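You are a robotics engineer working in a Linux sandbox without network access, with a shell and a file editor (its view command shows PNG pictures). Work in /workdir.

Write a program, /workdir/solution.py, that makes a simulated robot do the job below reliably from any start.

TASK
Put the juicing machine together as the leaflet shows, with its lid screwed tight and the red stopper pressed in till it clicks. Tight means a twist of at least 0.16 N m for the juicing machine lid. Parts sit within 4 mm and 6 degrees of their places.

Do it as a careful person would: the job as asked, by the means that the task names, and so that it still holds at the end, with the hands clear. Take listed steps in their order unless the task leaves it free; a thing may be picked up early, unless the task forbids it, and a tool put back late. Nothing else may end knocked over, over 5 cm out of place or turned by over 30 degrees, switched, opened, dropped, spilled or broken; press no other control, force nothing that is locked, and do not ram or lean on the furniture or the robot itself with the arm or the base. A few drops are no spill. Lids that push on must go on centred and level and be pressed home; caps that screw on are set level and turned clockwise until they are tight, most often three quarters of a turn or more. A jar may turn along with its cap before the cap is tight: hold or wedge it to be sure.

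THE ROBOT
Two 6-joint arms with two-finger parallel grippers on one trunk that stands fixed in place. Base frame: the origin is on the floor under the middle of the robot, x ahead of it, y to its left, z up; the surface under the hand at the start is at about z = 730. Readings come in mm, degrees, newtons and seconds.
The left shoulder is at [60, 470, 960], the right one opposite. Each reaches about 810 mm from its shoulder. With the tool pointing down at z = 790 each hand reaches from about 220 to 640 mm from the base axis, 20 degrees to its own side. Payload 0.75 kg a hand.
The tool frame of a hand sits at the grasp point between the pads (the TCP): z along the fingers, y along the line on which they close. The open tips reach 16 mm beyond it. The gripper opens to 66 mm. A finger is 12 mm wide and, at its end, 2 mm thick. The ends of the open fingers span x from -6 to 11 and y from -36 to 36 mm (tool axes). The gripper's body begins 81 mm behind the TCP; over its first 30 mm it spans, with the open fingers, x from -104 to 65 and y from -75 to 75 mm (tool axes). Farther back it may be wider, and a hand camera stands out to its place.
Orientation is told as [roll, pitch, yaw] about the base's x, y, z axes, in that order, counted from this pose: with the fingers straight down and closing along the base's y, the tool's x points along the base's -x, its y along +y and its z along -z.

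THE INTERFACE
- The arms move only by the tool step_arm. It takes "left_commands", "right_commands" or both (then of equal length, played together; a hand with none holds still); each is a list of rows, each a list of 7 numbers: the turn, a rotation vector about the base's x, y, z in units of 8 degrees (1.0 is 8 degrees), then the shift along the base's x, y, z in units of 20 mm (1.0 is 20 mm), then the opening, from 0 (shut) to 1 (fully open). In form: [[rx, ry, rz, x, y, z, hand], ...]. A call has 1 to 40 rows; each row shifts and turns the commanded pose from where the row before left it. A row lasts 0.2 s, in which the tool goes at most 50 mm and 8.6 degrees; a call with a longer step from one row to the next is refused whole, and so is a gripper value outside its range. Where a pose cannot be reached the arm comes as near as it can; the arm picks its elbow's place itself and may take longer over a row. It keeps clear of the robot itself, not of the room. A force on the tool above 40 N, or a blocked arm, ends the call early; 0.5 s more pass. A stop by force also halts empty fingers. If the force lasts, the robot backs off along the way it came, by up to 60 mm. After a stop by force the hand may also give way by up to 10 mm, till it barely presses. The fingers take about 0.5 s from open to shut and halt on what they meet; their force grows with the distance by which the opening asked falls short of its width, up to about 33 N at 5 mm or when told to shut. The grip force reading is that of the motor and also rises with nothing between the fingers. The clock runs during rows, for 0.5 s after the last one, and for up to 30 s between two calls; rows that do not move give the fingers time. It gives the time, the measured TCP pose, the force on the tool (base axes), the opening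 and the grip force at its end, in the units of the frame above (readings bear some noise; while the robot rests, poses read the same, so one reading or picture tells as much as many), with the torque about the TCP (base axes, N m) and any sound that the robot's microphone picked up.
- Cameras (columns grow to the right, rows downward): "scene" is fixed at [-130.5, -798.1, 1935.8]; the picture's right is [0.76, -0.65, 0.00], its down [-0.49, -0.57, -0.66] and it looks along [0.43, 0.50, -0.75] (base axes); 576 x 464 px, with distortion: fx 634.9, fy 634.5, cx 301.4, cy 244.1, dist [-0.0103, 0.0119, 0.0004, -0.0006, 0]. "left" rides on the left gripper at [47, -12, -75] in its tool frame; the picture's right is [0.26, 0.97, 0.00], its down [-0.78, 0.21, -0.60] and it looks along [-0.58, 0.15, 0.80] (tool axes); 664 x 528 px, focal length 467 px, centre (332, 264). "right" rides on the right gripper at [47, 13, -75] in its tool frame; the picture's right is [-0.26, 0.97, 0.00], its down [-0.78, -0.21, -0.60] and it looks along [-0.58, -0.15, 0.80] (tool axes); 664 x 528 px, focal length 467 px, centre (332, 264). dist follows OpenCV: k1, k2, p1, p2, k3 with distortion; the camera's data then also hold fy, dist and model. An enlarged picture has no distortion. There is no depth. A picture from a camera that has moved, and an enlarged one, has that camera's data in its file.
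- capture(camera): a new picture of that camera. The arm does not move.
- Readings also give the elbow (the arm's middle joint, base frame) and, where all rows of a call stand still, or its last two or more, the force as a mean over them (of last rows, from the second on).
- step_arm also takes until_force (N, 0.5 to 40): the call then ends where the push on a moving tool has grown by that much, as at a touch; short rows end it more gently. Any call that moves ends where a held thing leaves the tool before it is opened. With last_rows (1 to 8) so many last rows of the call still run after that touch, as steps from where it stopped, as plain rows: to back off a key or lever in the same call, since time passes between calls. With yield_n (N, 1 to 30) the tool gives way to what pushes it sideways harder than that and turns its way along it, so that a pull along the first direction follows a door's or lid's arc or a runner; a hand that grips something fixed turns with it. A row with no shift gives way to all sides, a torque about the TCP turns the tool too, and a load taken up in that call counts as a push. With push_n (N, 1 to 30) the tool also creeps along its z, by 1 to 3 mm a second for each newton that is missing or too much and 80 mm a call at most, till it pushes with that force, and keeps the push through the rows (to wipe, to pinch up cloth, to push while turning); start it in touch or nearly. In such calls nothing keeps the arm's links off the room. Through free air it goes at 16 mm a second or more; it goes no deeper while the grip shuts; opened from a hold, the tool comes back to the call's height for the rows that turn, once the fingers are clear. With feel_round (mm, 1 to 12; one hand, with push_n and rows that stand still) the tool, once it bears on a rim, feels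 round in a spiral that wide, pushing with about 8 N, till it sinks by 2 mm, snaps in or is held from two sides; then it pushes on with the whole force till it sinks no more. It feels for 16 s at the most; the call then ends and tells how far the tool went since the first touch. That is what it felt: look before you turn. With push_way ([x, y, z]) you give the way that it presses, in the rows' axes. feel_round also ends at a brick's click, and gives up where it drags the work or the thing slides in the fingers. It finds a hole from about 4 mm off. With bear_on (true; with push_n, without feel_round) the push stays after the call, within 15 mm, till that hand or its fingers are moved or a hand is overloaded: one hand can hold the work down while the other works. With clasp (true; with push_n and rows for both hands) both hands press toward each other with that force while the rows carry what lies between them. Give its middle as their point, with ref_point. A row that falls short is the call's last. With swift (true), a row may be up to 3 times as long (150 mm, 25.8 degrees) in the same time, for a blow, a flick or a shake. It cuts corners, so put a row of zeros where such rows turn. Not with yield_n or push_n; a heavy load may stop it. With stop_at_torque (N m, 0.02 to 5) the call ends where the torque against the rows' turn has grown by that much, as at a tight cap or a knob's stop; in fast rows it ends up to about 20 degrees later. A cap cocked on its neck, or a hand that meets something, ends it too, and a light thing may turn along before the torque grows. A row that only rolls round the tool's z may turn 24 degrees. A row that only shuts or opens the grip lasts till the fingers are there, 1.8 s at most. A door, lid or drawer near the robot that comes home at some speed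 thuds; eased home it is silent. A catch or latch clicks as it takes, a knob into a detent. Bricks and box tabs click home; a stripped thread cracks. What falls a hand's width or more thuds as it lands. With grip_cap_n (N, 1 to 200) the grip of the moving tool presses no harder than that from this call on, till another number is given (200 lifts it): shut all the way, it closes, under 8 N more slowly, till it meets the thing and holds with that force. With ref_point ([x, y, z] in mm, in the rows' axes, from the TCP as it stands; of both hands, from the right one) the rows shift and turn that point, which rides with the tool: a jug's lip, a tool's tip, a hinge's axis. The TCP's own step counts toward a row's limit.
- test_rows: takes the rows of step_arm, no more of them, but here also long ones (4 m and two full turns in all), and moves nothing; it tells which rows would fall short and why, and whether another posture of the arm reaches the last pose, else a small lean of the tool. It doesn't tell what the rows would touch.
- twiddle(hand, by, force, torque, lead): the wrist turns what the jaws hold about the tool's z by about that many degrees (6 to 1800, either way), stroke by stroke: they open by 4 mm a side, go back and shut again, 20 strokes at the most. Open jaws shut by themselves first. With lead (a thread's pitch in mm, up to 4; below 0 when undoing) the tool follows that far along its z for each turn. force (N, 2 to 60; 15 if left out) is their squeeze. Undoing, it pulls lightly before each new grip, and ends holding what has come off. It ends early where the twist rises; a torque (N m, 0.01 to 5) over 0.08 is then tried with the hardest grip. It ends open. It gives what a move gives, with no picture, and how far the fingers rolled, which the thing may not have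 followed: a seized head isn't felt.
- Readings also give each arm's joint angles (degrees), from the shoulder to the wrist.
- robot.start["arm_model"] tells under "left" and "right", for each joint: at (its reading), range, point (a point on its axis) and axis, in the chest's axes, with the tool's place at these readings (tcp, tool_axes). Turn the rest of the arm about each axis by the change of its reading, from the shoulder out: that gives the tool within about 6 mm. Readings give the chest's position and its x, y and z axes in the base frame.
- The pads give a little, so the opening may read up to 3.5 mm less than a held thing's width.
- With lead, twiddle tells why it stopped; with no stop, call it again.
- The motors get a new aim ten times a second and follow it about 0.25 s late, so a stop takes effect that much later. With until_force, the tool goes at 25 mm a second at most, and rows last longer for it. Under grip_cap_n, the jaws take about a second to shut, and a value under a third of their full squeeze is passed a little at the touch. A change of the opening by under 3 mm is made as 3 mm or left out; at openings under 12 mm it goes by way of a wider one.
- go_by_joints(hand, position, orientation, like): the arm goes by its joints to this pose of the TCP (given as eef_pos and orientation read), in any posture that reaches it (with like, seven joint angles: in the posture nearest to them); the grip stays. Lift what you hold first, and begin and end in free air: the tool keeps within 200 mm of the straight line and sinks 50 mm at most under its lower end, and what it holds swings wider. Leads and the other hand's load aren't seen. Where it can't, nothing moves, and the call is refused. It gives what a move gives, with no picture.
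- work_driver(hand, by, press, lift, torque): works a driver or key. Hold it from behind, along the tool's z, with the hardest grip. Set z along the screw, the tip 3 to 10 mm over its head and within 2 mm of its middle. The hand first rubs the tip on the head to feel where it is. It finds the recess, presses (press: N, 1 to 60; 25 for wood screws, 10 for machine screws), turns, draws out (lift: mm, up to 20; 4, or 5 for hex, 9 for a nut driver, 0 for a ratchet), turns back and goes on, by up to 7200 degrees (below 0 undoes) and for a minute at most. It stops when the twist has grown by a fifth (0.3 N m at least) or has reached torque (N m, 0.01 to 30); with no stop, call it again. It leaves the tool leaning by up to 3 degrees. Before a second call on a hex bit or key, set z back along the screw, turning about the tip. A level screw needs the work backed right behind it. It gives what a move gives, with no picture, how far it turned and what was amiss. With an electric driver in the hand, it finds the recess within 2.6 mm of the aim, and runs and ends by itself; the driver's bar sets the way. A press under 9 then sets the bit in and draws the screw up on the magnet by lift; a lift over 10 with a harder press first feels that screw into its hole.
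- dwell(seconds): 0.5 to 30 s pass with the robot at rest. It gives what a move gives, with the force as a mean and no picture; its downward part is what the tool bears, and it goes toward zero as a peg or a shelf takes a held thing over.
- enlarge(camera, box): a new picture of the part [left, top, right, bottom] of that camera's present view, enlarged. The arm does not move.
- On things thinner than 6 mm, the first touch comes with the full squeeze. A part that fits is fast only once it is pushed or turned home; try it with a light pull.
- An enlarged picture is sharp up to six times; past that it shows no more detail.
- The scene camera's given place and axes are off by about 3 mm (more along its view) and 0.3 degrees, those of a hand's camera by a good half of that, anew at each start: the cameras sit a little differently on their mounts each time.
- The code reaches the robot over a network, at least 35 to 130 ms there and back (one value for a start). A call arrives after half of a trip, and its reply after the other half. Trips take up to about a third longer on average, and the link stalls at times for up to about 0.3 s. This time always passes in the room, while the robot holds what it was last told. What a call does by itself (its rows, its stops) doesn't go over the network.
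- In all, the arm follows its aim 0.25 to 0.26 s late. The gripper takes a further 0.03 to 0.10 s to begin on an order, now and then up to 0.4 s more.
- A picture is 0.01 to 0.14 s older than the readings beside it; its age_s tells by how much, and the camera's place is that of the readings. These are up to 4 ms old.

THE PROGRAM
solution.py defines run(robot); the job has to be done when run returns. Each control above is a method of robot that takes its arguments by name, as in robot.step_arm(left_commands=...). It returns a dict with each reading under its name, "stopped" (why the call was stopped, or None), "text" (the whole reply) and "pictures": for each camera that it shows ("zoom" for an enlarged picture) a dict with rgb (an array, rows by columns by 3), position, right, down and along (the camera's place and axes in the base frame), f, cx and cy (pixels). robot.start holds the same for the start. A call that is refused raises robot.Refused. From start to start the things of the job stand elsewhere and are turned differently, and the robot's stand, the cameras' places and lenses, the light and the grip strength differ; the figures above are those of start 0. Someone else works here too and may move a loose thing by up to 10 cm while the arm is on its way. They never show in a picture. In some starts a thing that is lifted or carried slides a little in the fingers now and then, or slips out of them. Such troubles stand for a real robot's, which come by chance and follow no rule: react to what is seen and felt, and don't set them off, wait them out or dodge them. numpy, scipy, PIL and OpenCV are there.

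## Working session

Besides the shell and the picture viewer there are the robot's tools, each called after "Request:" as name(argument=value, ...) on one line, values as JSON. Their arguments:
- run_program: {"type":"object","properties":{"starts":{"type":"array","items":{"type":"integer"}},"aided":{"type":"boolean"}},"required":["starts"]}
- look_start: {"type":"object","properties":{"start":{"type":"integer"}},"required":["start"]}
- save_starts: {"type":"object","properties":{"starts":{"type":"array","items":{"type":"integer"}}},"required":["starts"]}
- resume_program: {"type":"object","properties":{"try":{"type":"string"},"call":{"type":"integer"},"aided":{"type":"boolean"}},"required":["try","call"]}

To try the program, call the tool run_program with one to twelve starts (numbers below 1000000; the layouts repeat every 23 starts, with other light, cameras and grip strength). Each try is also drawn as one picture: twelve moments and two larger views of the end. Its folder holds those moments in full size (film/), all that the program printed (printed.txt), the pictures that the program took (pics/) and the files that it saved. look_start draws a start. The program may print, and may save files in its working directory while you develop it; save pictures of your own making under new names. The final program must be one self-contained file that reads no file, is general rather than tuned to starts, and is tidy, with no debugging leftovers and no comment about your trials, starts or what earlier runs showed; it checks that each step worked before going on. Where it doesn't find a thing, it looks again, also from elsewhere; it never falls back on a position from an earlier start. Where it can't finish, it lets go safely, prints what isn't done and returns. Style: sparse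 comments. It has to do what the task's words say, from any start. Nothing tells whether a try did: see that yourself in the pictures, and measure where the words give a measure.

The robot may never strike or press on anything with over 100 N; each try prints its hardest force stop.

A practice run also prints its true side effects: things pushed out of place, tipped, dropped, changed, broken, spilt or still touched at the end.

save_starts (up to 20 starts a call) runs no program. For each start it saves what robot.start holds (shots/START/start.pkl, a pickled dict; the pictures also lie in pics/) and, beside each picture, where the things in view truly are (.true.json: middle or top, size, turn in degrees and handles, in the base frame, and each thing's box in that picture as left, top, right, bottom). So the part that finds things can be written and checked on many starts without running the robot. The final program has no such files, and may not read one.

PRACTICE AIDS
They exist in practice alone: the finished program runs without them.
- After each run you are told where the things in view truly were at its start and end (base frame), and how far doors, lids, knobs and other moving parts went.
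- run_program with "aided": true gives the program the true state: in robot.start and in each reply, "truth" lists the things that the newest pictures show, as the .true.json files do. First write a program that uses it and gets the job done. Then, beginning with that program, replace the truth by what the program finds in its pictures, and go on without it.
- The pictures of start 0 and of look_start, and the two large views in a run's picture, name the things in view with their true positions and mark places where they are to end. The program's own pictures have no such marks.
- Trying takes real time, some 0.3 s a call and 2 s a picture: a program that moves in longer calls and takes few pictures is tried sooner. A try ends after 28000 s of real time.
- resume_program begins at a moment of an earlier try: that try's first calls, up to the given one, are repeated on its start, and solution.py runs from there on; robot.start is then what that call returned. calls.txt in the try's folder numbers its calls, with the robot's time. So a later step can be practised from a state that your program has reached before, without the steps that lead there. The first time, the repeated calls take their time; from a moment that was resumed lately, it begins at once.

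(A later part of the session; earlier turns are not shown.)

```bash
cd /workdir; sed -n 1,330p dev/p7_job.py
```

```text
# ---------------------------------------------------------------- how each part is held and where it goes

class Grip:
    """The finger tips take a part at this radius and height, across this width, opened to this gap.

    The hand leans outward to suit a sloping wall, and may slant about the line on which it closes.
    """

    def __init__(self, radius, height, width, gap, slants=(0, 12, 24), lean=0.0, force=200):
        self.width, self.gap, self.force = width, gap, force
        self.back = about("y", lean) @ UP
        each = np.array(sorted({*slants, *(-slant for slant in slants)}) * 2)
        flips = np.repeat((0, 180), len(each) // 2)
        axes = about("y", lean) @ np.array([[0, 1, 0], [1, 0, 0], [0, 0, -1]]) @ about("z", flips) @ about("y", each)
        self.poses = frame((radius, 0, height) - 11 * axes[:, :, 2], axes)
        self.cost = ((np.abs(each) - slants[0]) / 30) ** 2


class Seat:
    """The place of a part on the one below it, and the heights above that place that matter on the way in.

    The part clears everything at `top`, is lined up at each of the `gates`, may be let go once it
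    is down to `engaged`, and is held no lower than `floor`. It may have to be turned by up to
    `swivel` before it fits.
    """

    def __init__(self, below, local, top=0, gates=(), engaged=0, floor=-3, swivel=0):
        self.below, self.local = below, local
        self.top, self.gates, self.engaged, self.floor, self.swivel = top, gates, engaged, floor, swivel

    @property
    def pose(self):
        return self.below.pose @ self.local if self.below else self.local

    def offset(self, body):
        """How far the part is from here: sideways, in height and in tilt."""
        gap = body.place - self.pose[:3, 3]
        return norm(gap[:2]), gap[2], tilt_of(inverse(self.pose) @ body.pose)


GRIPS = {"base": Grip(67.2, 151, 5, 26, (0, 15, 25, 35, 45)),
         "beaker": Grip(40.6, 82, 3, 24, lean=3.9), "cup": Grip(40.6, 82, 3, 24, lean=3.9),
         "sieve": Grip(40.7, 27, 10.5, 28), "bowl": Grip(62.6, 69, 3, 24, lean=1.5),
         "seal": Grip(0, 16, 38, 52, (0, 8, 16, 26), force=4), "cage": Grip(55.4, 59, 5, 22),
         "strainer": Grip(52.8, 67.5, 11, 27, lean=16), "auger": Grip(0, 68, 21.4, 40, (0, 12, 24, 36)),
         "lid": Grip(0, 64, 54, 66, (0, 12, 24, 36)), "hopper": Grip(46, 35, 2.5, 20, (0, 12), lean=42),
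         "pusher": Grip(0, 74, 31, 50, (24, 36, 48, 60)), "stopper": Grip(0, 24, 21.8, 42, (45, 60, 75, 90, 105, 120))}
PRESSES = {"seal": Grip(0, 24, 0, 28, (0, 4)), "stopper": Grip(0, 37, 0, 8, (0, 10, 20))}
SEATS = {"cup": ("base", polar(RING_RADIUS, PULP_SIDE, PLATE_TOP), 4, [4], 6),
         "beaker": ("base", polar(RING_RADIUS, JUICE_SIDE, PLATE_TOP), 4, [4], 6),
         "sieve": ("beaker", UP * 68.5, 22, [12], 6),
         "bowl": ("base", UP * DECK, 46, [16], 11),
         "seal": ("base", UP * DECK, 85, [46, 16], 18, 11),
         "cage": ("bowl", UP * 5, 80, [80], 36, 28),
         "strainer": ("bowl", UP * 5, 80, [24], 28, 21),
         "auger": ("base", UP * (DECK + 20), 65, [26], 19, -3, 60),
         "lid": ("bowl", UP * 79, 21, [6], 3),
         "hopper": ("lid", UP * 65, 16, [16], 8),
         "pusher": ("hopper", UP * -32, 76, [50], 25),
         "stopper": ("bowl", polar(SPOUT_RADIUS, JUICE_SIDE, 10), 14, [14], 11)}
SIDES = {"left": ("lid", "bowl", "hopper", "auger", "pusher"),
         "right": ("sieve", "cage", "strainer", "cup", "beaker", "seal", "stopper")}
TURN_STEP = 15
TURNS = spun(np.arange(0, 360, TURN_STEP))
PADS = frame((0, 0, 11))
HOVER = 25.0
AWKWARD = 24.0
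ATTEMPTS = 6
LID_TRAVEL, LID_TURN, LID_TORQUE = 5.0, 270.0, 0.38


# ---------------------------------------------------------------- looking

class Eyes:
    """Finds the parts and keeps their estimates fresh."""

    def __init__(self, world, mover):
        self.world, self.mover, self.things = world, mover, world.things

    def view(self, arm, target, size, dips, subject=None, busy=()):
        """Looks at a spot from where the least is in the way; the other hand is about to take the busy poses."""
        world, other = self.world, self.world.other(arm)
        options = np.array([(swing, dip, far) for swing in range(-45, 46, 15) for dip in dips for far in (0, 60, 130)])
        poses = np.array([viewpoint(arm, target, bearing(target - arm.shoulder) + swing, dip, 170 + 2.2 * size + far)
                          for swing, dip, far in options])
        cost = Space(world, arm, gap=FULL_GAP, busy=busy).cost(poses, margin=44) / 2
        cost += (((options - (0, dips[0], 0)) / (45, 25, 90)) ** 2).sum(1)
        screens = [(body.shape, body.pose) for body in world.known() if body is not subject]
        screens += other.solids(busy[0] if busy else None)
        points = target + [polar(0.7 * size, angle, z * size) for angle in range(0, 360, 45) for z in (-0.6, 0.6)]
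        for i in np.argsort(cost)[:25]:
            eye = carry(poses[i], world.cameras[arm.name].local[:3, 3])
            cost[i] += 8 * np.any([shape.hides(pose, eye, points) for shape, pose in screens], axis=0).mean() - 8
            cost[i] += min(length_of(arm.pose, poses[i]) / 60, 1)
        if not np.isfinite(cost.min()):
            raise Failure(f"the {arm.name} hand finds no place to look from")
        if arm.opening < 1:
            self.mover.jaws(arm, FULL_GAP)
        if length_of(arm.pose, poses[cost.argmin()]) > 20:
            self.mover.travel(arm, poses[cost.argmin()])
        return world.look(arm.name)

    def watch(self, arm, body, pose, busy):
        """Sets this hand's camera on the part's coming pose."""
        self.view(arm, carry(pose, body.shape.middle), min(body.shape.size, 75), (28, 15, 42), body, busy)

    def park(self, arm):
        self.mover.travel(arm, viewpoint(arm, np.array([500, 380 * arm.side, 745]), 0, 72, 410))

    def examine(self, body, arms):
        """Looks at a part with these hands' cameras and the fixed one. Returns the best share of it found."""
        found = [self.world.look(arm.name) for arm in arms]
        found.append(self.world.look("scene", carry(body.pose, body.shape.middle), 2 * body.shape.size + 110))
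        return max(each.get(body, 0) for each in found)

    def doubt(self, body):
        """Allows for the play that a part has in its seat."""
        self.world.loosen(body, np.r_[0.5, 0.5, 0, 0, 0, DEG if body.parent else 0.2 * DEG])

    def survey(self):
        world = self.world
        for arm in world.arms.values():
            self.mover.travel(arm, viewpoint(arm, np.array([520, 0, 745]), -45 * arm.side, 42, 520))
        tiles = [View(world, world.shoot("scene", np.array([470, y, 760]), 480), world.cameras["scene"])
                 for y in (330, 0, -330)]
        for name, xs, ys in (("base", (450, 660), (-110, 140)), ("left tray", (450, 600), (220, 490)),
                             ("right tray", (450, 600), (-440, -180))):
            body = self.things[name]
            world.put(body, likeliest(world, body, tiles, xs, ys)[0], np.r_[15, 15, 0.3, 0.002, 0.002, 2 * DEG])
            for tile in tiles:
                world.fit(tile.picture, [body])
            body.vague = False
        for arm in world.arms.values():
            world.look(arm.name)
        for arm in world.arms.values():
            views = (tiles[:2] if arm.name == "left" else tiles[1:]) + self.scan(arm)
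            for name in SIDES[arm.name]:
                self.assume(self.things[name], self.seek(self.things[name], views, arm))

    def scan(self, arm):
        """Views of this hand's half of the table."""
        views = []
        for x, y, heading, dip in ((520, 230, -45, 65), (520, 330, 0, 72), (300, 300, -25, 82)):
            self.mover.travel(arm, viewpoint(arm, np.array([x, y * arm.side, 745]), heading * arm.side, dip, 410))
            self.world.look(arm.name)
            views.append(View(self.world, self.world.picture, self.things[arm.name + " tray"]))
        return views

    def seek(self, body, views, arm):
        return likeliest(self.world, body, views, (200, 730), sorted((30 * arm.side, 620 * arm.side)))[0]

    def assume(self, body, pose):
        """The body rests on the table at about this pose."""
        self.world.put(body, pose, np.zeros(6))
        self.world.loosen(body, np.r_[4, 4, 0.3, 0.002, 0.002, 3 * DEG], frame(pose[:3, 3]))
        if body.name == "stopper":
            self.world.loosen(body, spread(1, 5))

    def inspect(self, arm, body):
        """Finds a loose part anew from near by, as it may have been moved; failing that, all over the table."""
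        world = self.world
        for size in (body.shape.size, 100, body.shape.size):
            middle = carry(body.pose, body.shape.middle)
            body.vague = True
            self.view(arm, middle, max(size, 50), (62, 50, 74), body)
            view = View(world, world.picture, self.things[arm.name + " tray"])
            self.assume(body, likeliest(world, body, [view], *(middle[:2, None] + (-130, 130)))[0])
            if world.look(arm.name).get(body, 0) > 0.35:
                return
            if size == 100:
                self.assume(body, self.seek(body, self.scan(arm), arm))
            else:
                self.assume(body, shifted(body.pose, (middle - carry(body.pose, body.shape.middle)) * (1, 1, 0)))
        raise Failure(f"cannot find the {body.name}")


# ---------------------------------------------------------------- handling

class Hands:
    """Takes parts, sets them down, presses and turns them."""

    def __init__(self, world, mover, eyes):
        self.world, self.mover, self.eyes, self.base = world, mover, eyes, world.things["base"]

    def backward(self, body, hold):
        """The way along which the fingers leave the part."""
        if body.name == "stopper":
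            return UP
        return body.pose[:3, :3] @ about("z", bearing(hold[:3, 3])) @ GRIPS[body.name].back

    def holds(self, body):
        """The tool poses that grip the part, in its own axes, by turn about its axis and by slant."""
        first = bearing(body.pose[2, :3]) + 90 if body.name == "stopper" else 0
        return TURNS[:, None] @ spun(first) @ GRIPS[body.name].poses

    def costs(self, arm, body, grip, *stations):
        return Space(self.world, arm, [body, self.world.other(arm)], grip.gap).cost(*stations)

    def placing(self, arm, body, seat):
        """How awkward it is to set the part on the seat with each hold."""
        poses = seat.pose @ self.holds(body)
        cost = self.costs(arm, body, GRIPS[body.name], shifted(poses, UP * max(seat.floor, 0)),
                          shifted(poses, UP * (seat.top + HOVER)))
        return np.max([np.roll(cost, -steps, 0) for steps in range(seat.swivel // TURN_STEP + 1)], axis=0)

    def choose(self, arm, body, seat=None):
        """The best hold for taking the part, the tool's pose with it on the seat, and how awkward they are."""
        grip, holds = GRIPS[body.name], self.holds(body)
        poses = body.pose @ holds
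        backs = np.array([[self.backward(body, hold) for hold in row] for row in holds])
        take = self.costs(arm, body, grip, poses, shifted(poses, 60 * backs))
        take += grip.cost + 0.3 * self.world.rng.random(take.shape)
        if body.name == "stopper":
            take[np.abs(poses[..., 2, 1]) > 0.1] = np.inf
        if seat is None:
            return holds.reshape(-1, 4, 4)[take.argmin()], None, take.min()
        total = take[:, None] + self.placing(arm, body, seat)
        if body.name in KEYED:
            total[~np.eye(len(TURNS), dtype=bool)] = np.inf
        i, j, k = np.unravel_index(total.argmin(), total.shape)
        return holds[i, k], seat.pose @ holds[j, k], total.min()

    def approach(self, arm, body, hold, gap, back, clear):
        """Brings the fingers to the hold from this far back, where they are clear, looking twice on the way."""
        world, mover = self.world, self.mover
        mover.travel(arm, shifted(body.pose @ hold, back * (clear + 35)))
        world.loosen(body, np.r_[1, 1, 0, 0, 0, 0], frame(body.local[:3, 3]))
        if self.eyes.examine(body, [arm]) < SEEN:
            raise Failure(f"the {body.name} is not where it was")
        mover.jaws(arm, gap)
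        mover.reach(arm, shifted(body.pose @ hold, back * clear), 2.0)
        if self.eyes.examine(body, [arm]) < SEEN:
            raise Failure(f"the {body.name} is not where it was")
        mover.reach(arm, body.pose @ hold, 1.2, speed=50)

    def pick(self, arm, body, hold):
        world, mover, grip = self.world, self.mover, GRIPS[body.name]
        clear = 26 if body.name == "stopper" else max(body.shape.height - hold[2, 3], -5) + 22
        self.approach(arm, body, hold, grip.gap, self.backward(body, hold), clear)
        mover.jaws(arm, 0, grip_cap_n=grip.force)
        if not max(grip.width - 4.5, 0.3) < arm.gap < grip.width + 4:
            raise Failure(f"the fingers missed the {body.name}")
        world.attach(body, arm)
        arm.load = body
        mover.check(arm, mover.straight(arm, shifted(arm.pose, UP * 30), 50))
        self.check_hold(arm, 1.5, [arm])

    def holding(self, arm):
        return arm.load is not None and arm.gap > max(GRIPS[arm.load.name].width - 6, 0.3)

    def check_hold(self, arm, slip, arms):
        """Finds out how the part now lies in the fingers."""
        for doubt in (slip, 4):
            self.world.loosen(arm.load, spread(doubt, 2 * doubt), PADS)
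            if self.holding(arm) and self.eyes.examine(arm.load, arms) >= SEEN:
                return
        raise Failure(f"lost hold or sight of the {arm.load.name}")

    def goal(self, arm, seat, planned, height, aside=0):
        """The tool pose, near the planned one, that holds the load this high above the seat."""
        pose, local = shifted(seat.pose, UP * height + aside), arm.load.local
        if arm.load.name not in KEYED:
            axes = pose[:3, :3].T @ planned[:3, :3] @ local[:3, :3]
            pose = pose @ spun(np.arctan2(axes[1, 0] - axes[0, 1], axes[0, 0] + axes[1, 1]) / DEG)
        return pose @ inverse(local)

    def sink(self, arm, seat, planned, floor, aside=0, swivel=0):
        """Lowers the load in short steps, till it bears on something or is down to this height.

        Where it bears too early, it is turned by up to the swivel. Returns the plan, turned likewise.
        """
        aim = height = seat.offset(arm.load)[1]
        turns = [4.0 * np.sign(swivel)] * (abs(swivel) // 4)
        while height > floor + 2 and aim > floor - 4:
            if height - aim < 4.5:
                aim = min(aim, height) - 3
            elif turns and height > seat.engaged:
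                planned = spun(turns.pop()) @ planned
            else:
                break
            reply = self.mover.nudge(arm, self.goal(arm, seat, planned, aim, aside), arm.load.place, touching=True)
            height = seat.offset(arm.load)[1]
            if reply["stopped"]:
                break
        self.mover.relax(arm)
        return planned

    def lower(self, arm, seat, planned):
        """Takes the load through the seat's gates; where it catches, it is raised and tried a little to one side."""
        mover, body = self.mover, arm.load
        cameras = [arm, self.world.other(arm)]
        mover.travel(arm, self.goal(arm, seat, planned, seat.top + HOVER))
        self.eyes.doubt(seat.below)
        self.check_hold(arm, 1.5, cameras)
        if seat.top > seat.gates[0] + 5:
            mover.reach(arm, self.goal(arm, seat, planned, seat.top + 8), 2.0, body.place, 40)
        tried, first = [], planned
        while len(tried) < 14:
            gate = max([gate for gate in seat.gates if gate < seat.offset(body)[1] + 4] + seat.gates[-1:])
            aside = polar(0.6 * np.sqrt(tried.count(gate)), 137.5 * len(tried))
            tried.append(gate)
            mover.reach(arm, self.goal(arm, seat, planned, gate + 7, aside), 1.5, body.place, 40)
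            self.check_hold(arm, 0.5, cameras)
            mover.reach(arm, self.goal(arm, seat, planned, gate + 4, aside), 0.7, body.place, 40)
            floor = max([lower + 7 for lower in seat.gates if lower < gate] + [seat.floor])
            swivel = seat.swivel if twist_between(first, planned)[5] < 20 * DEG else -seat.swivel
            planned = self.sink(arm, seat, planned, floor, aside, swivel)
            self.check_hold(arm, 1, cameras)
            if seat.offset(body)[1] < seat.engaged:
                return
        raise Failure(f"the {body.name} does not go in")

    def release(self, arm):
        """Opens the fingers and draws them off the part."""
        body, mover = arm.load, self.mover
        back = self.backward(body, inverse(body.local))
        self.world.attach(body, None)
        arm.load = None
        mover.jaws(arm, GRIPS[body.name].gap, grip_cap_n=200)
        mover.straight(arm, shifted(arm.pose, back * 30), 50)

    def free_spot(self, body, wanted):
        """A point on the table near the wanted one, away from everything."""
        spots = grid((255, 571), (-480, 481), 15.0).astype(float)
        spots[:, 2] = floor_under(self.world, spots)
        points = np.concatenate([carry(other.pose, other.shape.skin(SKIN_STEP))
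                                 for other in self.world.known() if other is not body])
        room = cKDTree(points[points[:, 2] > TRAY + 2, :2]).query(spots[:, :2])[0] - max(body.shape.radius, 30)
        away = np.linalg.norm(spots[:, :2] - wanted, axis=1)
        return spots[(np.maximum([(40 - room) / 8, (285 - spots[:, 0]) / 25, away / 100], 0) ** 2).sum(0).argmin()]
```

```bash
cd /workdir; sed -n 330,625p dev/p7_job.py
```

```text
        return spots[(np.maximum([(40 - room) / 8, (285 - spots[:, 0]) / 25, away / 100], 0) ** 2).sum(0).argmin()]

    def set_aside(self, arm, wanted=None):
        """Sets the load down where it is easy to take again."""
        body, angles = arm.load, np.arange(-180, 180, 15)
        spot = self.free_spot(body, wanted or (380, 340 * arm.side))
        poses = frame(spot, about("z", bearing(arm.shoulder - spot) + angles)) @ resting(body)
        tools = poses @ inverse(body.local)
        cost = Space(self.world, arm, [body]).cost(tools, shifted(tools, UP * 30))
        best = (cost + (angles / 30) ** 2 * (body.name == "stopper")).argmin()
        self.mover.travel(arm, shifted(tools[best], UP * 30))
        self.mover.reach(arm, shifted(tools[best], UP * 8), 2.0, speed=40)
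        self.sink(arm, Seat(None, poses[best]), tools[best], -4)
        self.release(arm)
        self.eyes.assume(body, poses[best])

    def press(self, body, seat):
        """Pushes the part straight down with the finger tips, one of them on its high side, ever harder."""
        world, mover, grip = self.world, self.mover, PRESSES[body.name]
        holds = (TURNS[:, None] @ grip.poses).reshape(-1, 4, 4)
        poses = seat.pose @ holds
        arms = list(world.arms.values())
        cost = np.array([self.costs(arm, body, grip, poses, shifted(poses, UP * 45)) for arm in arms])
        cost += np.tile(10 * grip.cost, len(TURNS)) + grip.gap * np.abs(poses[:, :2, 0] @ body.pose[:2, 2])
        if not np.isfinite(cost.min()):
            raise Failure(f"no way to press the {body.name}")
        cost += [[length_of(arm.pose, pose) / 200 for pose in poses] for arm in arms]
        i, j = np.unravel_index(cost.argmin(), cost.shape)
        arm, hold = arms[i], holds[j]
        self.eyes.watch(world.other(arm), body, seat.pose, [poses[j], shifted(poses[j], UP * 100)])
        raised = max(seat.offset(body)[1], 0) + 6
        if length_of(arm.pose, shifted(seat.pose @ hold, UP * (raised + 20))) > 25:
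            mover.travel(arm, shifted(seat.pose @ hold, UP * (raised + 20)))
        self.eyes.examine(body, [arm, world.other(arm)])
        mover.jaws(arm, grip.gap)
        mover.reach(arm, shifted(seat.pose @ hold, UP * raised), 1.0, speed=40)
        for push in np.arange(3, 30, 1.5):
            home = seat.pose @ hold
            reply = mover.strain(arm, shifted(home, UP * (arm.place[2] - home[2, 3] - 1)), -push * UP, 2)
            if reply["stopped"] or world.clicked() or arm.force[2] > 32:
                break
        mover.relax(arm)
        mover.straight(arm, shifted(arm.pose, UP * 35), 50)

    def roll_to(self, arm, angle):
        """Turns the open hand on the spot, to this angle of its last joint."""
        left = angle - arm.joints(arm.read)[5]
        count = int(abs(left) / 8) + 1
        self.mover.check(arm, self.mover.roll(arm, left / count, count, 0))

    def wind(self, arm):
        """One clockwise stroke, in small steps once the twist rises. Returns whether it got tight."""
        while arm.joints(arm.read)[5] < 150:
            count = min(int((160 - arm.joints(arm.read)[5]) / 6), 40)
            if self.mover.roll(arm, 6, count, stop_at_torque=0.25)["stopped"]:
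                for _ in range(10):
                    if self.mover.roll(arm, 2, 1)[arm.name + "_ft_torque"][2] >= LID_TORQUE:
                        return True
                    if arm.joints(arm.read)[5] > 160:
                        break
        return False

    def screw(self, arm, lid):
        """Turns the lid by its chute till it is tight, coming in from the side. Returns how far it went."""
        world, mover, turned = self.world, self.mover, 0.0
        back = unit((arm.shoulder - lid.place) * (1, 1, 0))
        upright = frame(carry(lid.pose, (0, 0, 56)), about("z", bearing(-back)) @ DOWN_POSE)
        hold, entry = inverse(lid.pose) @ upright, arm.joints(upright)[5] - arm.offsets[5]
        self.eyes.watch(world.other(arm), lid, lid.pose, [upright @ spun(angle) for angle in (0, 90, 180, 270)])
        self.approach(arm, lid, hold, FULL_GAP, back, 52)
        for force in (24, 24, 200, 200):
            self.roll_to(arm, -150)
            mover.reach(arm, frame(carry(lid.pose, hold[:3, 3]), about("z", bearing(-arm.pose[:3, 0])) @ DOWN_POSE))
            mover.jaws(arm, 0, grip_cap_n=force)
            mover.strain(arm, arm.pose, -3 * UP)
            start = arm.joints(arm.read)[5]
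            tight = self.wind(arm)
            turned += arm.joints(arm.read)[5] - start
            mover.relax(arm)
            mover.jaws(arm, FULL_GAP, grip_cap_n=200)
            if tight:
                break
        self.roll_to(arm, entry)
        mover.straight(arm, shifted(arm.pose, back * 70), 50)
        if not tight:
            raise Failure("the lid does not get tight")
        return turned


# ---------------------------------------------------------------- the job

class Job:
    def __init__(self, robot):
        self.world = World(robot)
        self.mover = Mover(self.world)
        self.eyes = Eyes(self.world, self.mover)
        self.hands = Hands(self.world, self.mover, self.eyes)
        self.things, self.arms, self.base = self.world.things, self.world.arms, self.world.things["base"]
        self.seats = {name: Seat(self.things[below], frame(point), *heights)
                      for name, (below, point, *heights) in SEATS.items()}
        self.trays = [self.things[name + " tray"] for name in self.arms]
        self.owner = {name: arm for arm in self.arms.values() for name in SIDES[arm.name]}
        self.main, self.todo = None, list(SEATS)

    def gaps(self, steps, bodies):
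        """How near the base's plate comes to these bodies after each of the steps."""
        tree = cKDTree(np.concatenate([carry(body.pose, body.shape.skin(SKIN_STEP))[:, :2] for body in bodies]))
        rim = np.concatenate([np.linspace(a, b, int(norm(b - a) / 8) + 2) for a, b in self.base.shape.lines if a[2] < 5])
        rim = carry(self.base.pose, rim)[:, :2] + steps[..., None, :2]
        return tree.query(rim, distance_upper_bound=30)[0].min(-1)

    def best_pull(self, arm):
        """The shift of the base after which this arm can point straight down at it, and how awkward that is."""
        steps = np.arange(0, 300, 5)[:, None] * np.array([unit((-1, slant, 0)) for slant in np.arange(-0.6, 0.61, 0.05)])[:, None]
        gaps = np.minimum.accumulate(self.gaps(steps, self.trays)[:, 1:], axis=1)
        steps = steps[:, :-1]
        places = self.base.place + steps
        near, far = (np.linalg.norm((places - each.shoulder)[..., :2], axis=2) for each in (arm, self.world.other(arm)))
        excess = [(16 - gaps) / 2, (near - 525) / 6, (far - 595) / 12, (375 - places[..., 0]) / 8]
        cost = (np.maximum(excess, 0) ** 2).sum(0) + (steps[..., 1] / 60) ** 2
        return steps.reshape(-1, 3)[cost.argmin()], cost.min()

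    def make_room(self):
        """Moves loose parts out of the base's way, and the seal to the arm that will stand over the machine."""
        self.main = min(self.arms.values(), key=lambda arm: self.best_pull(arm)[1] + 1.5 * arm.side)
        self.owner["seal"] = self.main
        seal = self.things["seal"]
        if seal.place[1] * self.main.side < -60:
            self.eyes.inspect(self.world.other(self.main), seal)
            self.move(seal, self.world.other(self.main), (270, 0))
        way = np.linspace(0, 1.1, 30)[:, None] * self.best_pull(self.main)[0]
        for name, arm in self.owner.items():
            if self.gaps(way, [self.things[name]]).min() < 16 or self.things[name].place[1] * arm.side < 0:
                self.eyes.inspect(arm, self.things[name])
                self.move(self.things[name], arm)

    def move(self, body, arm, wanted=None):
        """Moves a loose part to a better place on the table."""
        hold, _, cost = self.hands.choose(arm, body)
        if not np.isfinite(cost):
            raise Failure(f"no way to hold the {body.name}")
        self.eyes.park(self.world.other(arm))
        self.hands.pick(arm, body, hold)
        self.hands.set_aside(arm, wanted)

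    def pull_base(self):
        """Draws the base nearer by its collar, since the hands cannot point down where it stands."""
        world, mover, base, grip, arm = self.world, self.mover, self.base, GRIPS["base"], self.main
        other = world.other(arm)
        holds = spun(180) @ grip.poses
        space = Space(world, arm, [base, other], grip.gap)
        ends = [pose @ holds for pose in (base.pose, shifted(base.pose, self.best_pull(arm)[0]))]
        best = (2 * grip.cost + sum(space.cost(poses, shifted(poses, UP * 40)) for poses in ends)).argmin()
        hold = holds[best]
        self.eyes.view(other, np.array([(base.place[0] + 330) / 2, base.place[1], TABLE + 100]), 90, (32, 45), base,
                       [poses[best] for poses in ends])
        self.hands.approach(arm, base, hold, grip.gap, UP, 26)
        mover.jaws(arm, 0)
        height, drag, stalls = arm.place[2], 10.0, 0
        for _ in range(30):
            step = self.best_pull(arm)[0]
            if norm(step) < 6:
                break
            step = unit(step) * min(norm(step), 22)
            # The waist is weak, so a base that sticks is rocked along the arm's own line.
            step = step + (stalls > 0) * (-1) ** stalls * 14 * unit((arm.shoulder - arm.place) * (1, 1, 0))
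            steer = np.clip(-bearing(base.pose[:3, 0]), -4, 4)
            before = arm.place
            aim = frame(np.r_[(before + step)[:2], height], about("z", steer) @ (base.pose @ hold)[:3, :3])
            mover.strain(arm, aim, drag * unit(step) + 8 * UP)
            moved = (arm.place - before) * (1, 1, 0)
            stalls = stalls + 1 if moved @ step < 0.25 * norm(step) ** 2 else 0
            drag = np.clip(norm(arm.force[:2]), 8, 25)
            base.local = shifted(base.pose, moved)
            world.loosen(base, np.r_[3, 3, 0, 0, 0, 2 * DEG])
            world.look("scene", base.place + UP * 60, 400)
            world.look(other.name)
        mover.relax(arm)
        mover.jaws(arm, grip.gap)
        mover.straight(arm, shifted(arm.pose, UP * 50))
        world.loosen(base, np.r_[2, 2, 0, 0, 0, 1 * DEG])
        self.eyes.examine(base, [other])

    def bring(self, body):
        """Takes the part from where it is to its seat."""
        hands, seat, arm = self.hands, self.seats[body.name], self.owner[body.name]
        for moves in range(3):
            if body.parent is None:
                self.eyes.inspect(arm, body)
            hold, planned, cost = hands.choose(arm, body, seat)
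            if cost < AWKWARD * (1 + 3 * moves):
                break
            self.move(body, arm)
        else:
            raise Failure(f"no way to bring the {body.name} to its place")
        busy = [shifted(planned, UP * height) for height in (seat.gates[-1], seat.floor, seat.top + HOVER)]
        busy += [shifted(body.pose @ hold, UP * height) for height in (0, 70)]
        self.eyes.watch(self.world.other(arm), body, shifted(seat.pose, UP * seat.gates[-1]), busy)
        hands.pick(arm, body, hold)
        hands.lower(arm, seat, planned)
        hands.release(arm)
        self.world.attach(body, self.base)

    def locate(self, body, drop):
        """Finds the part on the machine, where it may have sunk by as much as this."""
        world, seat = self.world, self.seats[body.name]
        self.eyes.doubt(seat.below)
        start = body.pose
        for pose, doubt in ((shifted(start, -UP * drop), spread(1.5, 2)), (start, spread(3, 4))):
            world.put(body, pose, doubt, self.base)
            if self.eyes.examine(body, self.arms.values()) > 0.3:
                return
        body.parent, body.local = None, start
        raise Failure(f"cannot see the {body.name} on the machine")

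    def seated(self, body):
        aside, height, tilt = self.seats[body.name].offset(body)
        return body.parent is self.base and aside < 3.5 and height < 2.5 and tilt < max(2.5, 120 / body.shape.size)

    def tighten(self, lid):
        turned = self.hands.screw(self.main, lid)
        self.world.loosen(self.things["bowl"], np.r_[1, 1, 0, 0, 0, 3 * DEG])
        self.locate(lid, min(turned / LID_TURN, 1) * LID_TRAVEL)
        if self.seats["lid"].offset(lid)[1] > 2 - LID_TRAVEL:
            raise Failure("the lid is not screwed down")

    def install(self, body):
        """Does whatever is still missing for the part to sit in its place."""
        name, seat = body.name, self.seats[body.name]
        aside, height, _ = seat.offset(body)
        if not (self.seated(body) or name in PRESSES and aside < 4 and height < seat.engaged):
            self.world.heard = ""
            self.bring(body)
            self.locate(body, 0 if name in PRESSES else seat.offset(body)[1])
        if name in PRESSES and not (self.world.clicked() and self.seated(body)):
            self.hands.press(body, seat)
            self.locate(body, seat.offset(body)[1])
        if not self.seated(body):
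            raise Failure(f"the {name} is not seated")
        if name == "lid":
            self.tighten(body)

    def recover(self):
        """Frees the hands after a step that went wrong."""
        for arm in self.arms.values():
            if arm.opening == 0:
                self.mover.relax(arm)
            if self.hands.holding(arm):
                self.hands.set_aside(arm)
            elif arm.load:
                self.dropped(arm)
            elif arm.opening == 0:
                self.mover.jaws(arm, min(arm.gap + 20, FULL_GAP), grip_cap_n=200)
                self.mover.straight(arm, shifted(arm.pose, UP * 40), 50)

    def dropped(self, arm):
        """The load is out of the fingers: it is either in its seat or somewhere below the hand."""
        body = arm.load
        aside, height, _ = self.seats[body.name].offset(body)
        self.hands.release(arm)
        if aside < 15:
            self.locate(body, height)
        else:
            spot = body.place * (1, 1, 0)
            self.eyes.assume(body, frame(spot + UP * floor_under(self.world, spot[None])) @ resting(body))

    def persist(self, step, *arguments):
        for _ in range(ATTEMPTS):
            try:
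                self.recover()
                return step(*arguments)
            except (Failure, self.world.robot.Refused) as failure:
                print(f"setback: {failure}")
        raise Failure(f"gave up after {ATTEMPTS} attempts")

    def assemble(self):
        self.persist(self.eyes.survey)
        self.persist(self.make_room)
        self.persist(self.pull_base)
        while self.todo:
            self.persist(self.install, self.things[self.todo[0]])
            self.todo.pop(0)

    def stand_back(self):
        for arm in self.arms.values():
            self.eyes.park(arm)


def run(robot):
    job = Job(robot)
    for step in (job.assemble, lambda: job.persist(job.stand_back)):
        try:
            step()
        except Failure as failure:
            print(failure)
    print("not done: " + ", ".join(job.todo) if job.todo else "the juicing machine is put together")
```

```bash
cd /workdir; cat dev/harness.py dev/devlib.py dev/dry.py dev/dryall.sh dev/S.sh dev/L.sh
```

```text
"""dev only: wraps the robot, logs calls, truth and pictures"""
import sys; sys.path.insert(0,'/workdir/dev')
import devlib,traceback,json
from devlib import *
class Spy:
    def __init__(s,robot):
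        s.robot=robot; s.start=robot.start; s.Refused=robot.Refused; s.calls=[]; s.truth={}; s.t=0; s.take(robot.start); s.last={}; s.n0=0
    def take(s,r):
        s.fresh={NAMES[t['name']]:t for t in r.get('truth',[]) if t['name'] in NAMES}; s.truth.update(s.fresh); s.t=r.get('time',s.t)
    def __getattr__(s,k):
        def f(**a):
            r=getattr(s.robot,k)(**a); s.take(r)
            if 'left_eef_pos' in r: s.last={q:v for q,v in r.items() if q not in('pictures','truth')}
            s.calls.append((k,a,{q:v for q,v in r.items() if q not in('pictures','truth','arm_model')}))
            s.pics=r.get('pictures')
            extra=[l for l in r['text'].split('\n') if not l.startswith(('left_','right_','left joints','right joints','chest','time','stops so far','stopped in'))] if k not in('capture','enlarge') else []
            if r.get('stopped') or extra: P('   !!',k,r.get('stopped'),extra)
            return r
        return f
LOG=None; SPY=None
def P(*a): print('%4.0f #%d'%(SPY.t,SPY.n0+len(SPY.calls)),*a,file=LOG,flush=True)
def wrap(cls,name,before=None,after=None):
    if not hasattr(cls,name): return
    f=getattr(cls,name)
    def g(s,*a,**k):
        if before: before(s,*a,**k)
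        r=f(s,*a,**k)
        if after: after(s,r,*a,**k)
        return r
    setattr(cls,name,g)
def true_off(n):
    T=SPY.truth
    if n not in T or 'base' not in T: return ''
    t=T[n]; B=true_pose(T['base']); c=carry(inverse(B),t['centre'])
    return 'true%s in base %s z %s tilt %s yaw %.0f'%('' if n in SPY.fresh else '(old)',c[:2].round(1),np.array(t['foot_top_z'])-730,t['tilt'],wrapped(t['yaw']-T['base']['yaw']))
def instrument():
    def look_after(w,found,name,*a,**k):
        P('    look',name,' '.join('%s%s%.0f'%(b.name[:5].replace(' ',''),'?' if b.vague else ':',100*v) for b,v in found.items()) or 'NONE')
        if SAVE:
            pic=w.picture; e,_=w.edges(pic,w.known()); cv2.imwrite('o%04d.jpg'%(SPY.n0+len(SPY.calls)),draw(pic,e) if len(e.points) else pic.rgb[...,::-1])
    wrap(World,'look',after=look_after)
    def reach_after(m,r,arm,pose,within=1,point=None,*a,**k):
        t=twist_between(arm.pose,pose); P('   reach',arm.name,t[:3].round(1),(t[3:]/DEG).round(1))
    wrap(Mover,'reach',after=reach_after)
    def nudge_after(m,r,arm,pose,point,*a,**k):
        if k.get('touching'): t=twist_between(arm.pose,pose); P('   nudge',arm.name,'z %.1f'%(arm.place[2]-730),t[:3].round(1),(t[3:]/DEG).round(1),arm.force)
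    wrap(Mover,'nudge',after=nudge_after)
    wrap(Mover,'jaws',after=lambda m,r,arm,gap,**k:P('   jaws',gap,'->',arm.gap,r[arm.name+'_grasp_force']))
    def exam_after(e,r,body,*a,**k):
        j=JOB; p=inverse(j.base.pose)@body.pose; arm=body.parent if isinstance(body.parent,Arm) else None
        s='%.2f in base %s'%(r,carry(p,body.shape.middle)[:2].round(1))+' z %.1f'%p[2,3]
        if body.name in j.seats and j.seats[body.name].offset(body)[0]<60: s+=' off %.1f z %.1f tilt %.1f'%j.seats[body.name].offset(body)
        P('  held' if arm else '  free',body.name,s,*(('F',arm.force) if arm else ()),'|',true_off(body.name))
    wrap(Eyes,'examine',after=exam_after)
    wrap(Hands,'choose',after=lambda j,r,arm,body,*a,**k:P(' choose',body.name,'cost %.1f'%r[2],'z at pick',(body.pose@r[0])[:3,2],*(('put',r[1][:3,2],r[1][:3,3].round()) if r[1] is not None else ())))
    def strain_after(m,r,arm,pose,force,*a,**k):
        if force[2]<0: P('   strain',force[2],'z %.1f'%(arm.place[2]-730),twist_between(arm.pose,pose)[:2].round(1),arm.force)
    wrap(Mover,'strain',after=strain_after)
    wrap(Mover,'roll',after=lambda m,r,arm,*a,**k:P('   roll',a,'j6 %.0f'%arm.joints(arm.read)[5],'z %.1f'%(arm.place[2]-730),r[arm.name+'_ft_torque'][2],arm.force))
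    wrap(Job,'best_pull',after=lambda j,r,*a:P('  pull',r[0].round(),'%.1f'%r[1],'base',j.base.place.round(1),'%.1f'%bearing(j.base.pose[:,0]),'true',true_pose(SPY.truth['base'])[:2,3].round() if 'base' in SPY.truth else '',SPY.truth.get('base',{}).get('yaw',-90)+90,[a.force for a in j.arms.values()]))
    for cls,ns in ((Job,('pull_base','make_room','move','install','dropped','locate','stand_back')),(Eyes,('survey','inspect','watch','scan')),(Hands,('approach','pick','lower','release','press','screw','set_aside'))):
        for n in ns: wrap(cls,n,before=lambda j,*a,n=n,**k:P(('' if n in('survey','pull_base','install') else ' ')+n.upper(),*[getattr(x,'name',x) for x in a if isinstance(x,(str,Body,Arm,Exception))]))
    def inst_after(j,r,body):
        T(body.name); checkpoint(j,body.name)
    wrap(Job,'install',after=inst_after); wrap(Job,'pull_base',after=lambda j,r:checkpoint(j,'pull'))
    def say(*a):
        e=sys.exc_info()[1]; tb=traceback.extract_tb(e.__traceback__) if e else []
        P('SAY',*a,' < '.join('%s:%d'%(t.name,t.lineno) for t in tb[::-1] if 'harness' not in t.filename))
    devlib.print=say
def full(robot,resume=None):
    job=begin(robot,resume)
    def go():
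        if resume is None: return job.assemble() or job.persist(job.stand_back)
        while job.todo: job.persist(job.install,job.things[job.todo[0]]); job.todo.pop(0)
        job.persist(job.stand_back)
    guarded(go,job)
def checkpoint(job,tag):
    w=job.world; keep=w.robot,job.mover.robot,w.lenses,getattr(w,'picture',None); w.robot=job.mover.robot=w.picture=None
    pickle.dump((SPY.n0+len(SPY.calls),job),open('ck_%s.pkl'%tag,'wb')); w.robot,job.mover.robot,w.lenses,w.picture=keep
    P('CHECKPOINT',tag)
SAVE=True
def begin(robot,resume=None):
    global LOG,SPY,JOB
    LOG=open('log.txt','w'); SPY=Spy(robot); instrument()
    if 'pictures' in robot.start and robot.start['time']==0: JOB=Job(SPY); return JOB
    SPY.n0,old=pickle.load(open(resume,'rb')); JOB=rebuild(old,SPY)
    return JOB
def rebuild(old,robot):
    w=old.world; w.robot=robot
    for n,b in w.things.items(): b.shape=SHAPES['tray' if 'tray' in n else n]
    keep=devlib.World; devlib.World=lambda r:w
    job=Job(robot); devlib.World=keep
    if not hasattr(w,'heard'): w.heard=''
    job.main=w.arms['right']
    for k in ('todo','main','owner'):
        if hasattr(old,k): setattr(job,k,getattr(old,k))
    return job
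def finish():
    pickle.dump(SPY.calls,open('calls.pkl','wb')); import resource; P('cpu %.0f mem %d'%(time.process_time(),resource.getrusage(0).ru_maxrss/1000))
def T(*names): P('  TRUTH',*['%s: %s;'%(n,true_off(n)) for n in names])
def guarded(f,job=None):
    try: f()
    except Exception as e:
        tb=traceback.extract_tb(e.__traceback__); P('EXC',type(e).__name__,e,' < '.join('%s:%d'%(t.name,t.lineno) for t in tb[::-1] if 'harness' not in t.filename)); print(type(e).__name__,e)
    if job: checkpoint(job,'end')
    finish()
"""loads the parts of the solution into one namespace for offline work"""
import glob,os,pickle,sys,time
HERE=os.path.dirname(os.path.abspath(__file__))
for _f in sorted(glob.glob(HERE+'/p[0-9]_*.py')): exec(compile(open(_f).read(),_f,'exec'),globals())
cv2.setNumThreads(1)
np.set_printoptions(precision=2,suppress=True,linewidth=170)
NAMES={'juicing machine base':'base','pulp cup':'cup','juice beaker':'beaker','froth sieve':'sieve','juicing bowl':'bowl','shaft seal':'seal','wiper cage':'cage','strainer basket':'strainer','juicing auger':'auger','feed hopper':'hopper','food pusher':'pusher','juicing machine lid':'lid','spout stopper':'stopper','juicing machine fittings tray':'trayR','juicing machine parts tray':'trayL'}
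OFFS={'base':(37.5,0,0),'bowl':(18.7,0,0)}
def true_pose(t):
    n=NAMES[t['name']]; R=about('z',t['yaw']+90)
    z=t['foot_top_z'][0]
    if z==735: z=TRAY
    return frame(np.array([*t['centre'][:2],z])+R@OFFS.get(n,(0,0,0)),R)
def shape_of(n): return SHAPES['tray' if n.startswith('tray') else n]
def read_pose(r,h): return frame(r[h+'_eef_pos'],Rotation.from_euler('xyz',r[h+'_orientation'],degrees=True).as_matrix()@DOWN_POSE)
def load(d,c):
    c=dict(c); c['rgb']=cv2.imread(d+'/'+c['file'])[...,::-1]; return Picture(c)
def draw(pic,E,sup=None,s=1,gamma=.7):
    im=(255*(pic.rgb[...,::-1]/255.)**gamma).astype(np.uint8); im=cv2.resize(im,None,fx=s,fy=s,interpolation=cv2.INTER_CUBIC)
    for i,u in enumerate(E.pixels):
        q=1 if sup is None else min(1,sup[i]*2)
        cv2.circle(im,tuple(np.round(((u+.5)*s-.5)*16).astype(int)),12,(0,int(255*q),255 if q<.6 else 0),-1,cv2.LINE_AA,4)
    return im
def tile(ims,cols,f='/tmp/a.png',s=1):
    h=max(i.shape[0] for i in ims); w=max(i.shape[1] for i in ims); rows=(len(ims)+cols-1)//cols
    W=np.zeros((h*rows,w*cols,3),np.uint8)
    for j,i in enumerate(ims): W[j//cols*h:j//cols*h+i.shape[0],j%cols*w:j%cols*w+i.shape[1]]=i
    cv2.imwrite(f,cv2.resize(W,None,fx=s,fy=s,interpolation=cv2.INTER_AREA))
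"""kinematic dry run with true poses: python3 dev/dry.py starts..."""
import sys; sys.path.insert(0,'/workdir/dev')
import devlib,json,traceback
from devlib import *
VERB='-v' in sys.argv
class Fake:
    class Refused(Exception): pass
    def __init__(s,start):
        s.start=start; s.pose={h:read_pose(start,h) for h in('left','right')}; s.gap={'left':66,'right':66}; s.t=0; s.free=False; s.width=0; s.turned=0; s.read=dict(s.pose)
    def step_arm(s,**k):
        h='left' if 'left_commands' in k else 'right'; rows=np.array(k[h+'_commands']); r={'stopped':None,'text':''}
        assert len(rows)<=40
        for row in rows:
            if norm(row[3:6])*20>50 or norm(row[:3])*8>8.6: raise s.Refused('long row %s'%row)
            s.pose[h]=twisted(s.pose[h],np.r_[row[3:6]*20,row[:3]*8*DEG])
            arm=JOB.arms[h]; q=arm.joints(s.pose[h]); band=np.array([0.1,0.3+0.001*norm(arm.chain(q)[4][:2,3]-arm.shoulder[:2]),0.25,0.18,0.2,0.1])*(not s.free)
            s.read[h]=arm.chain(np.clip(arm.joints(s.read[h]),q-band,q+band))[5]
        s.t+=0.2*len(rows)+.6; s.gap[h]=max(rows[-1,6]*66,s.width if rows[-1,6]==0 else 0)
        for a in s.pose:
            r[a+'_eef_pos']=s.read[a][:3,3]; r[a+'_orientation']=Rotation.from_matrix(s.read[a][:3,:3]@DOWN_POSE).as_euler('xyz',degrees=True)
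            r[a+'_finger_gap']=s.gap[a]; r[a+'_force']=[0,0,0]; r[a+'_ft_torque']=[0,0,0]
        return r
def truth(n):
    T={}
    for f in glob.glob('/workdir/shots/%d/pics/*.true.json'%n):
        d=json.load(open(f))
        for t in (d['things'] if isinstance(d,dict) else d):
            if t['name'] in NAMES: T[NAMES[t['name']]]=t
    return T
import devlib
World.look=lambda w,name,*a:{b:1.0 for b in w.known()}
def survey(e):
    w=e.world
    for arm in w.arms.values(): e.mover.travel(arm, viewpoint(arm, np.array([520, 0, 745]), -45 * arm.side, 42, 520))
    for n,b in w.things.items():
        k={'left tray':'trayL','right tray':'trayR'}.get(n,n)
        if k not in T: OUT.append('no '+n) if 'tray' not in n else 0; p=frame((500,330*(1 if k in('trayL',)+SIDES['left'] else -1)+(0 if 'tray' in n else 300),TABLE))
        else: p=true_pose(T[k])
        if n=='stopper' and k in T: p=frame(p[:3,3],about('z',T[k]['yaw']+180))@resting(b)
        b.local=p
    for arm in w.arms.values():
        for x, y, heading, dip in ((520, 230, -45, 65), (520, 330, 0, 72), (300, 300, -25, 82)):
            e.mover.travel(arm, viewpoint(arm, np.array([x, y * arm.side, 745]), heading * arm.side, dip, 410))
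Eyes.survey=survey
Eyes.inspect=lambda e,arm,body:e.view(arm,carry(body.pose,body.shape.middle),max(body.shape.size,50),(62,50,74),body)
_st=Mover.strain
def strain(m,arm,pose,force,rows=4):
    R.free=True; r=_st(m,arm,pose if force[2]>=0 else arm.pose,np.zeros(3),rows); R.free=False; return r
Mover.strain=strain
_pick=Hands.pick
def pick(h,arm,body,hold): R.width=GRIPS[body.name].width; _pick(h,arm,body,hold)
Hands.pick=pick
def sink(h,arm,seat,planned,floor,aside=0,swivel=0): h.mover.straight(arm,h.goal(arm,seat,planned,max(floor,0))); return planned
Hands.sink=sink
def locate(j,body,drop):
    j.world.put(body,shifted(j.seats[body.name].pose,-UP*5*(body.name=='lid' and R.turned>0)),np.zeros(6),j.base)
Job.locate=locate
_roll=Mover.roll
def roll(m,arm,step,count,*a,**k):
    if step>0 and not a: count=max(min(count,int((270-R.turned)/step)),0); R.turned+=step*count
    r=_roll(m,arm,step,count,*a,**k)
    if R.turned>=265 and not a: r['stopped']='torque'; r[arm.name+'_ft_torque']=[0,0,1]
    return r
Mover.roll=roll
_ch=Hands.choose
def choose(h,arm,body,seat=None):
    r=_ch(h,arm,body,seat)
    if (r[2]>16 and seat) or VERB: OUT.append('%s %s%s %.0f'%(arm.name[0],body.name,'' if seat else '(aside)',r[2])+(' @%d,%d'%tuple(body.place[:2]) if r[2]>16 else ''))
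    return r
Hands.choose=choose
_mv=Job.move
def move(j,body,arm,*a): p=body.place; _mv(j,body,arm,*a); OUT.append('move %s %d,%d>%d,%d'%(body.name,*p[:2],*body.place[:2]))
Job.move=move
def say(*a):
    e=sys.exc_info()[1]; tb=traceback.extract_tb(e.__traceback__) if e else []
    m='[%s: %s @%s]'%(JOB.todo[0] if JOB.todo else '',' '.join(map(str,a)),'<'.join(t.name for t in tb[::-1][1:4]))
    if m not in OUT: OUT.append(m)
devlib.print=say
devlib.ATTEMPTS=2
for n in [int(a) for a in sys.argv[1:] if a!='-v']:
    OUT=[]; T=truth(n); R=Fake(pickle.load(open('/workdir/shots/%d/start.pkl'%n,'rb'))); JOB=Job(R); t0=time.process_time()
    try: JOB.assemble(); JOB.persist(JOB.stand_back)
    except Failure as e: OUT.append('FAILED')
    print(n,'base',JOB.base.place[:2].round(),'t %.0f cpu %.0f'%(R.t,time.process_time()-t0),'; '.join(OUT),flush=True)
#!/bin/bash
cd /workdir; export OMP_NUM_THREADS=1 OPENBLAS_NUM_THREADS=1
echo ${@:-$(seq 0 22)} | tr ' ' '\n' | xargs -P2 -I{} sh -c 'python3 dev/dry.py {} 2>&1 | tail -3' | cut -c1-300 | sort -n
#!/bin/bash
# S.sh run : steps' times and setbacks for each start
for d in /workdir/runs/$1_start*; do echo "== $(basename $d) $(tail -1 $d/log.txt | cut -d' ' -f3-)"
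grep -E "INSTALL|PULL_BASE|STAND_BACK" $d/log.txt | awk '{printf "%s:%s ", substr($NF,1,5), $1}'; echo
grep -E "SAY|EXC|!!" $d/log.txt | grep -v "heard: snap" | sed 's/  */ /g;s/setback: //;s/; the commanded.*//;s/ < persist.*//;s/step_arm //' | cut -c1-${3:-150} | head -${2:-4}; done
#!/bin/bash
# L.sh run_start [from pattern] [lines] : log without looks
sed -n "/${2:-SURVEY}/,\$p" /workdir/runs/$1/log.txt | grep -v -E "${4:- look |CHECKPOINT|jaws|WATCH|APPROACH|INSPECT|PICK|harness.py|r=f\(s|\^\^}" | sed 's/  */ /g;s/array//g;s/\[ /[/g' | cut -c1-190 | head -${3:-80}
```

```bash
cd /workdir; sed -n '/INSTALL stopper/,$p' runs/041_start7/log.txt | sed 's/  */ /g' | cut -c1-170 | head -24; ls runs/041_start7/pics | tail -42 | head -12; cat runs/041_start7/pics/969_right.json | head -c 600; cat dev/d5.py
```

```text
1069 #967 INSTALL stopper
1069 #967 INSPECT right stopper
1074 #969 look right right:57 stopp?0
1074 #970 look right right:58 stopp:38
1074 #970 choose stopper cost 1.8 z at pick [-0.58 -0.26 -0.77] put [ 0.65 -0.29 -0.7 ] [258. -5. 912.]
1074 #970 WATCH left stopper
1076 #971 jaws 66.0 -> 65.5 0.1
1079 #973 look left base:37 beake:82 cup:48 sieve:55 bowl:60 cage:9 strai:16 auger:10 lid:57 hoppe:48 pushe:23 stopp:18 right:61
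1079 #973 PICK right stopper
1079 #973 APPROACH right stopper
1082 #975 look right right:85 stopp:43
1082 #976 look scene stopp:21 right:28
1082 #976 free stopper 0.43 in base [ 86.5 -458.9] z 15.8 | true in base [ 104.5 -452.3] z [ 3. 30.] tilt 90 yaw 27
1084 #977 jaws 42 -> 42.0 0.1
1086 #978 reach right [0.1 0.2 0.3] [-0.3 0.1 0.1]
1086 #979 look right stopp:42 right:78
1086 #980 look scene stopp:26 right:29
1086 #980 free stopper 0.42 in base [ 86.7 -458.9] z 15.8 | true in base [ 104.5 -452.3] z [ 3. 30.] tilt 90 yaw 27
1088 #981 reach right [0.2 0. 0.8] [ 0.1 0.2 -0.1]
1089 #982 jaws 0 -> 19.3 33.4
1091 #984 look right right:0 stopp:37
1091 #985 look scene stopp:18 right:29
1091 #985 held stopper 0.37 in base [ 88.2 -458. ] z 43.5 F [ 3.5 2. -2.5] | true in base [ 105.4 -451.3] z [31. 58.] tilt 90 yaw 26
1091 #985 LOWER right
948_right.json
948_right.png
949_zoom.json
949_zoom.png
961_left.json
961_left.png
962_right.json
962_right.png
963_zoom.json
963_zoom.png
967_left.json
967_left.png
import sys; A=sys.argv[1:]; sys.argv=sys.argv[:1]; exec(open('/workdir/dev/dry.py').read())
_r=Space.route
def route(s,start,end,rng,margin=18.0):
    try: return _r(s,start,end,rng,margin)
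    except Failure:
        a=s.arm; o=JOB.world.other(a); l,e=s.way_out(start,margin),s.way_out(end,margin)
        print('joints',start.round(),end.round(),'clear',s.clearance([start,l[-1],e[-1],end]).round(1),len(l),len(e))
        print('from',a.chain(start)[5][:3,3].round(),'to',a.chain(end)[5][:3,3].round(),a.chain(end)[5][:3,2],'other',o.place.round(),o.pose[:3,2])
        ims=[]
        for i,j,sg in ((1,0,-1),(1,2,-1),(0,2,1)):
            im=np.full((700,900,3),255,np.uint8)
            def dot(P,c):
                for p in P: cv2.circle(im,(int(450+sg*p[i]-(400 if i==0 else 0)),int((700 if j==0 else 1380)-p[j])),1,c)
            dot(s.tree.data[::3],(0,0,0))
            for q,c in ((start,(0,160,0)),(end,(0,0,255)),(e[-1],(255,0,0))):
                f=a.chain(q); dot(carry(f[5],s.hand)[::3],c); dot(carry(f[3],LINK.skin(25.0)),c)
            ims.append(im)
        tile(ims,3,s=.55); sys.exit()
Space.route=route
n=int(A[0]); OUT=[]; T=truth(n); R=Fake(pickle.load(open('/workdir/shots/%d/start.pkl'%n,'rb'))); JOB=Job(R); JOB.assemble()cat: runs/041_start7/pics/969_right.json: No such file or directory
```

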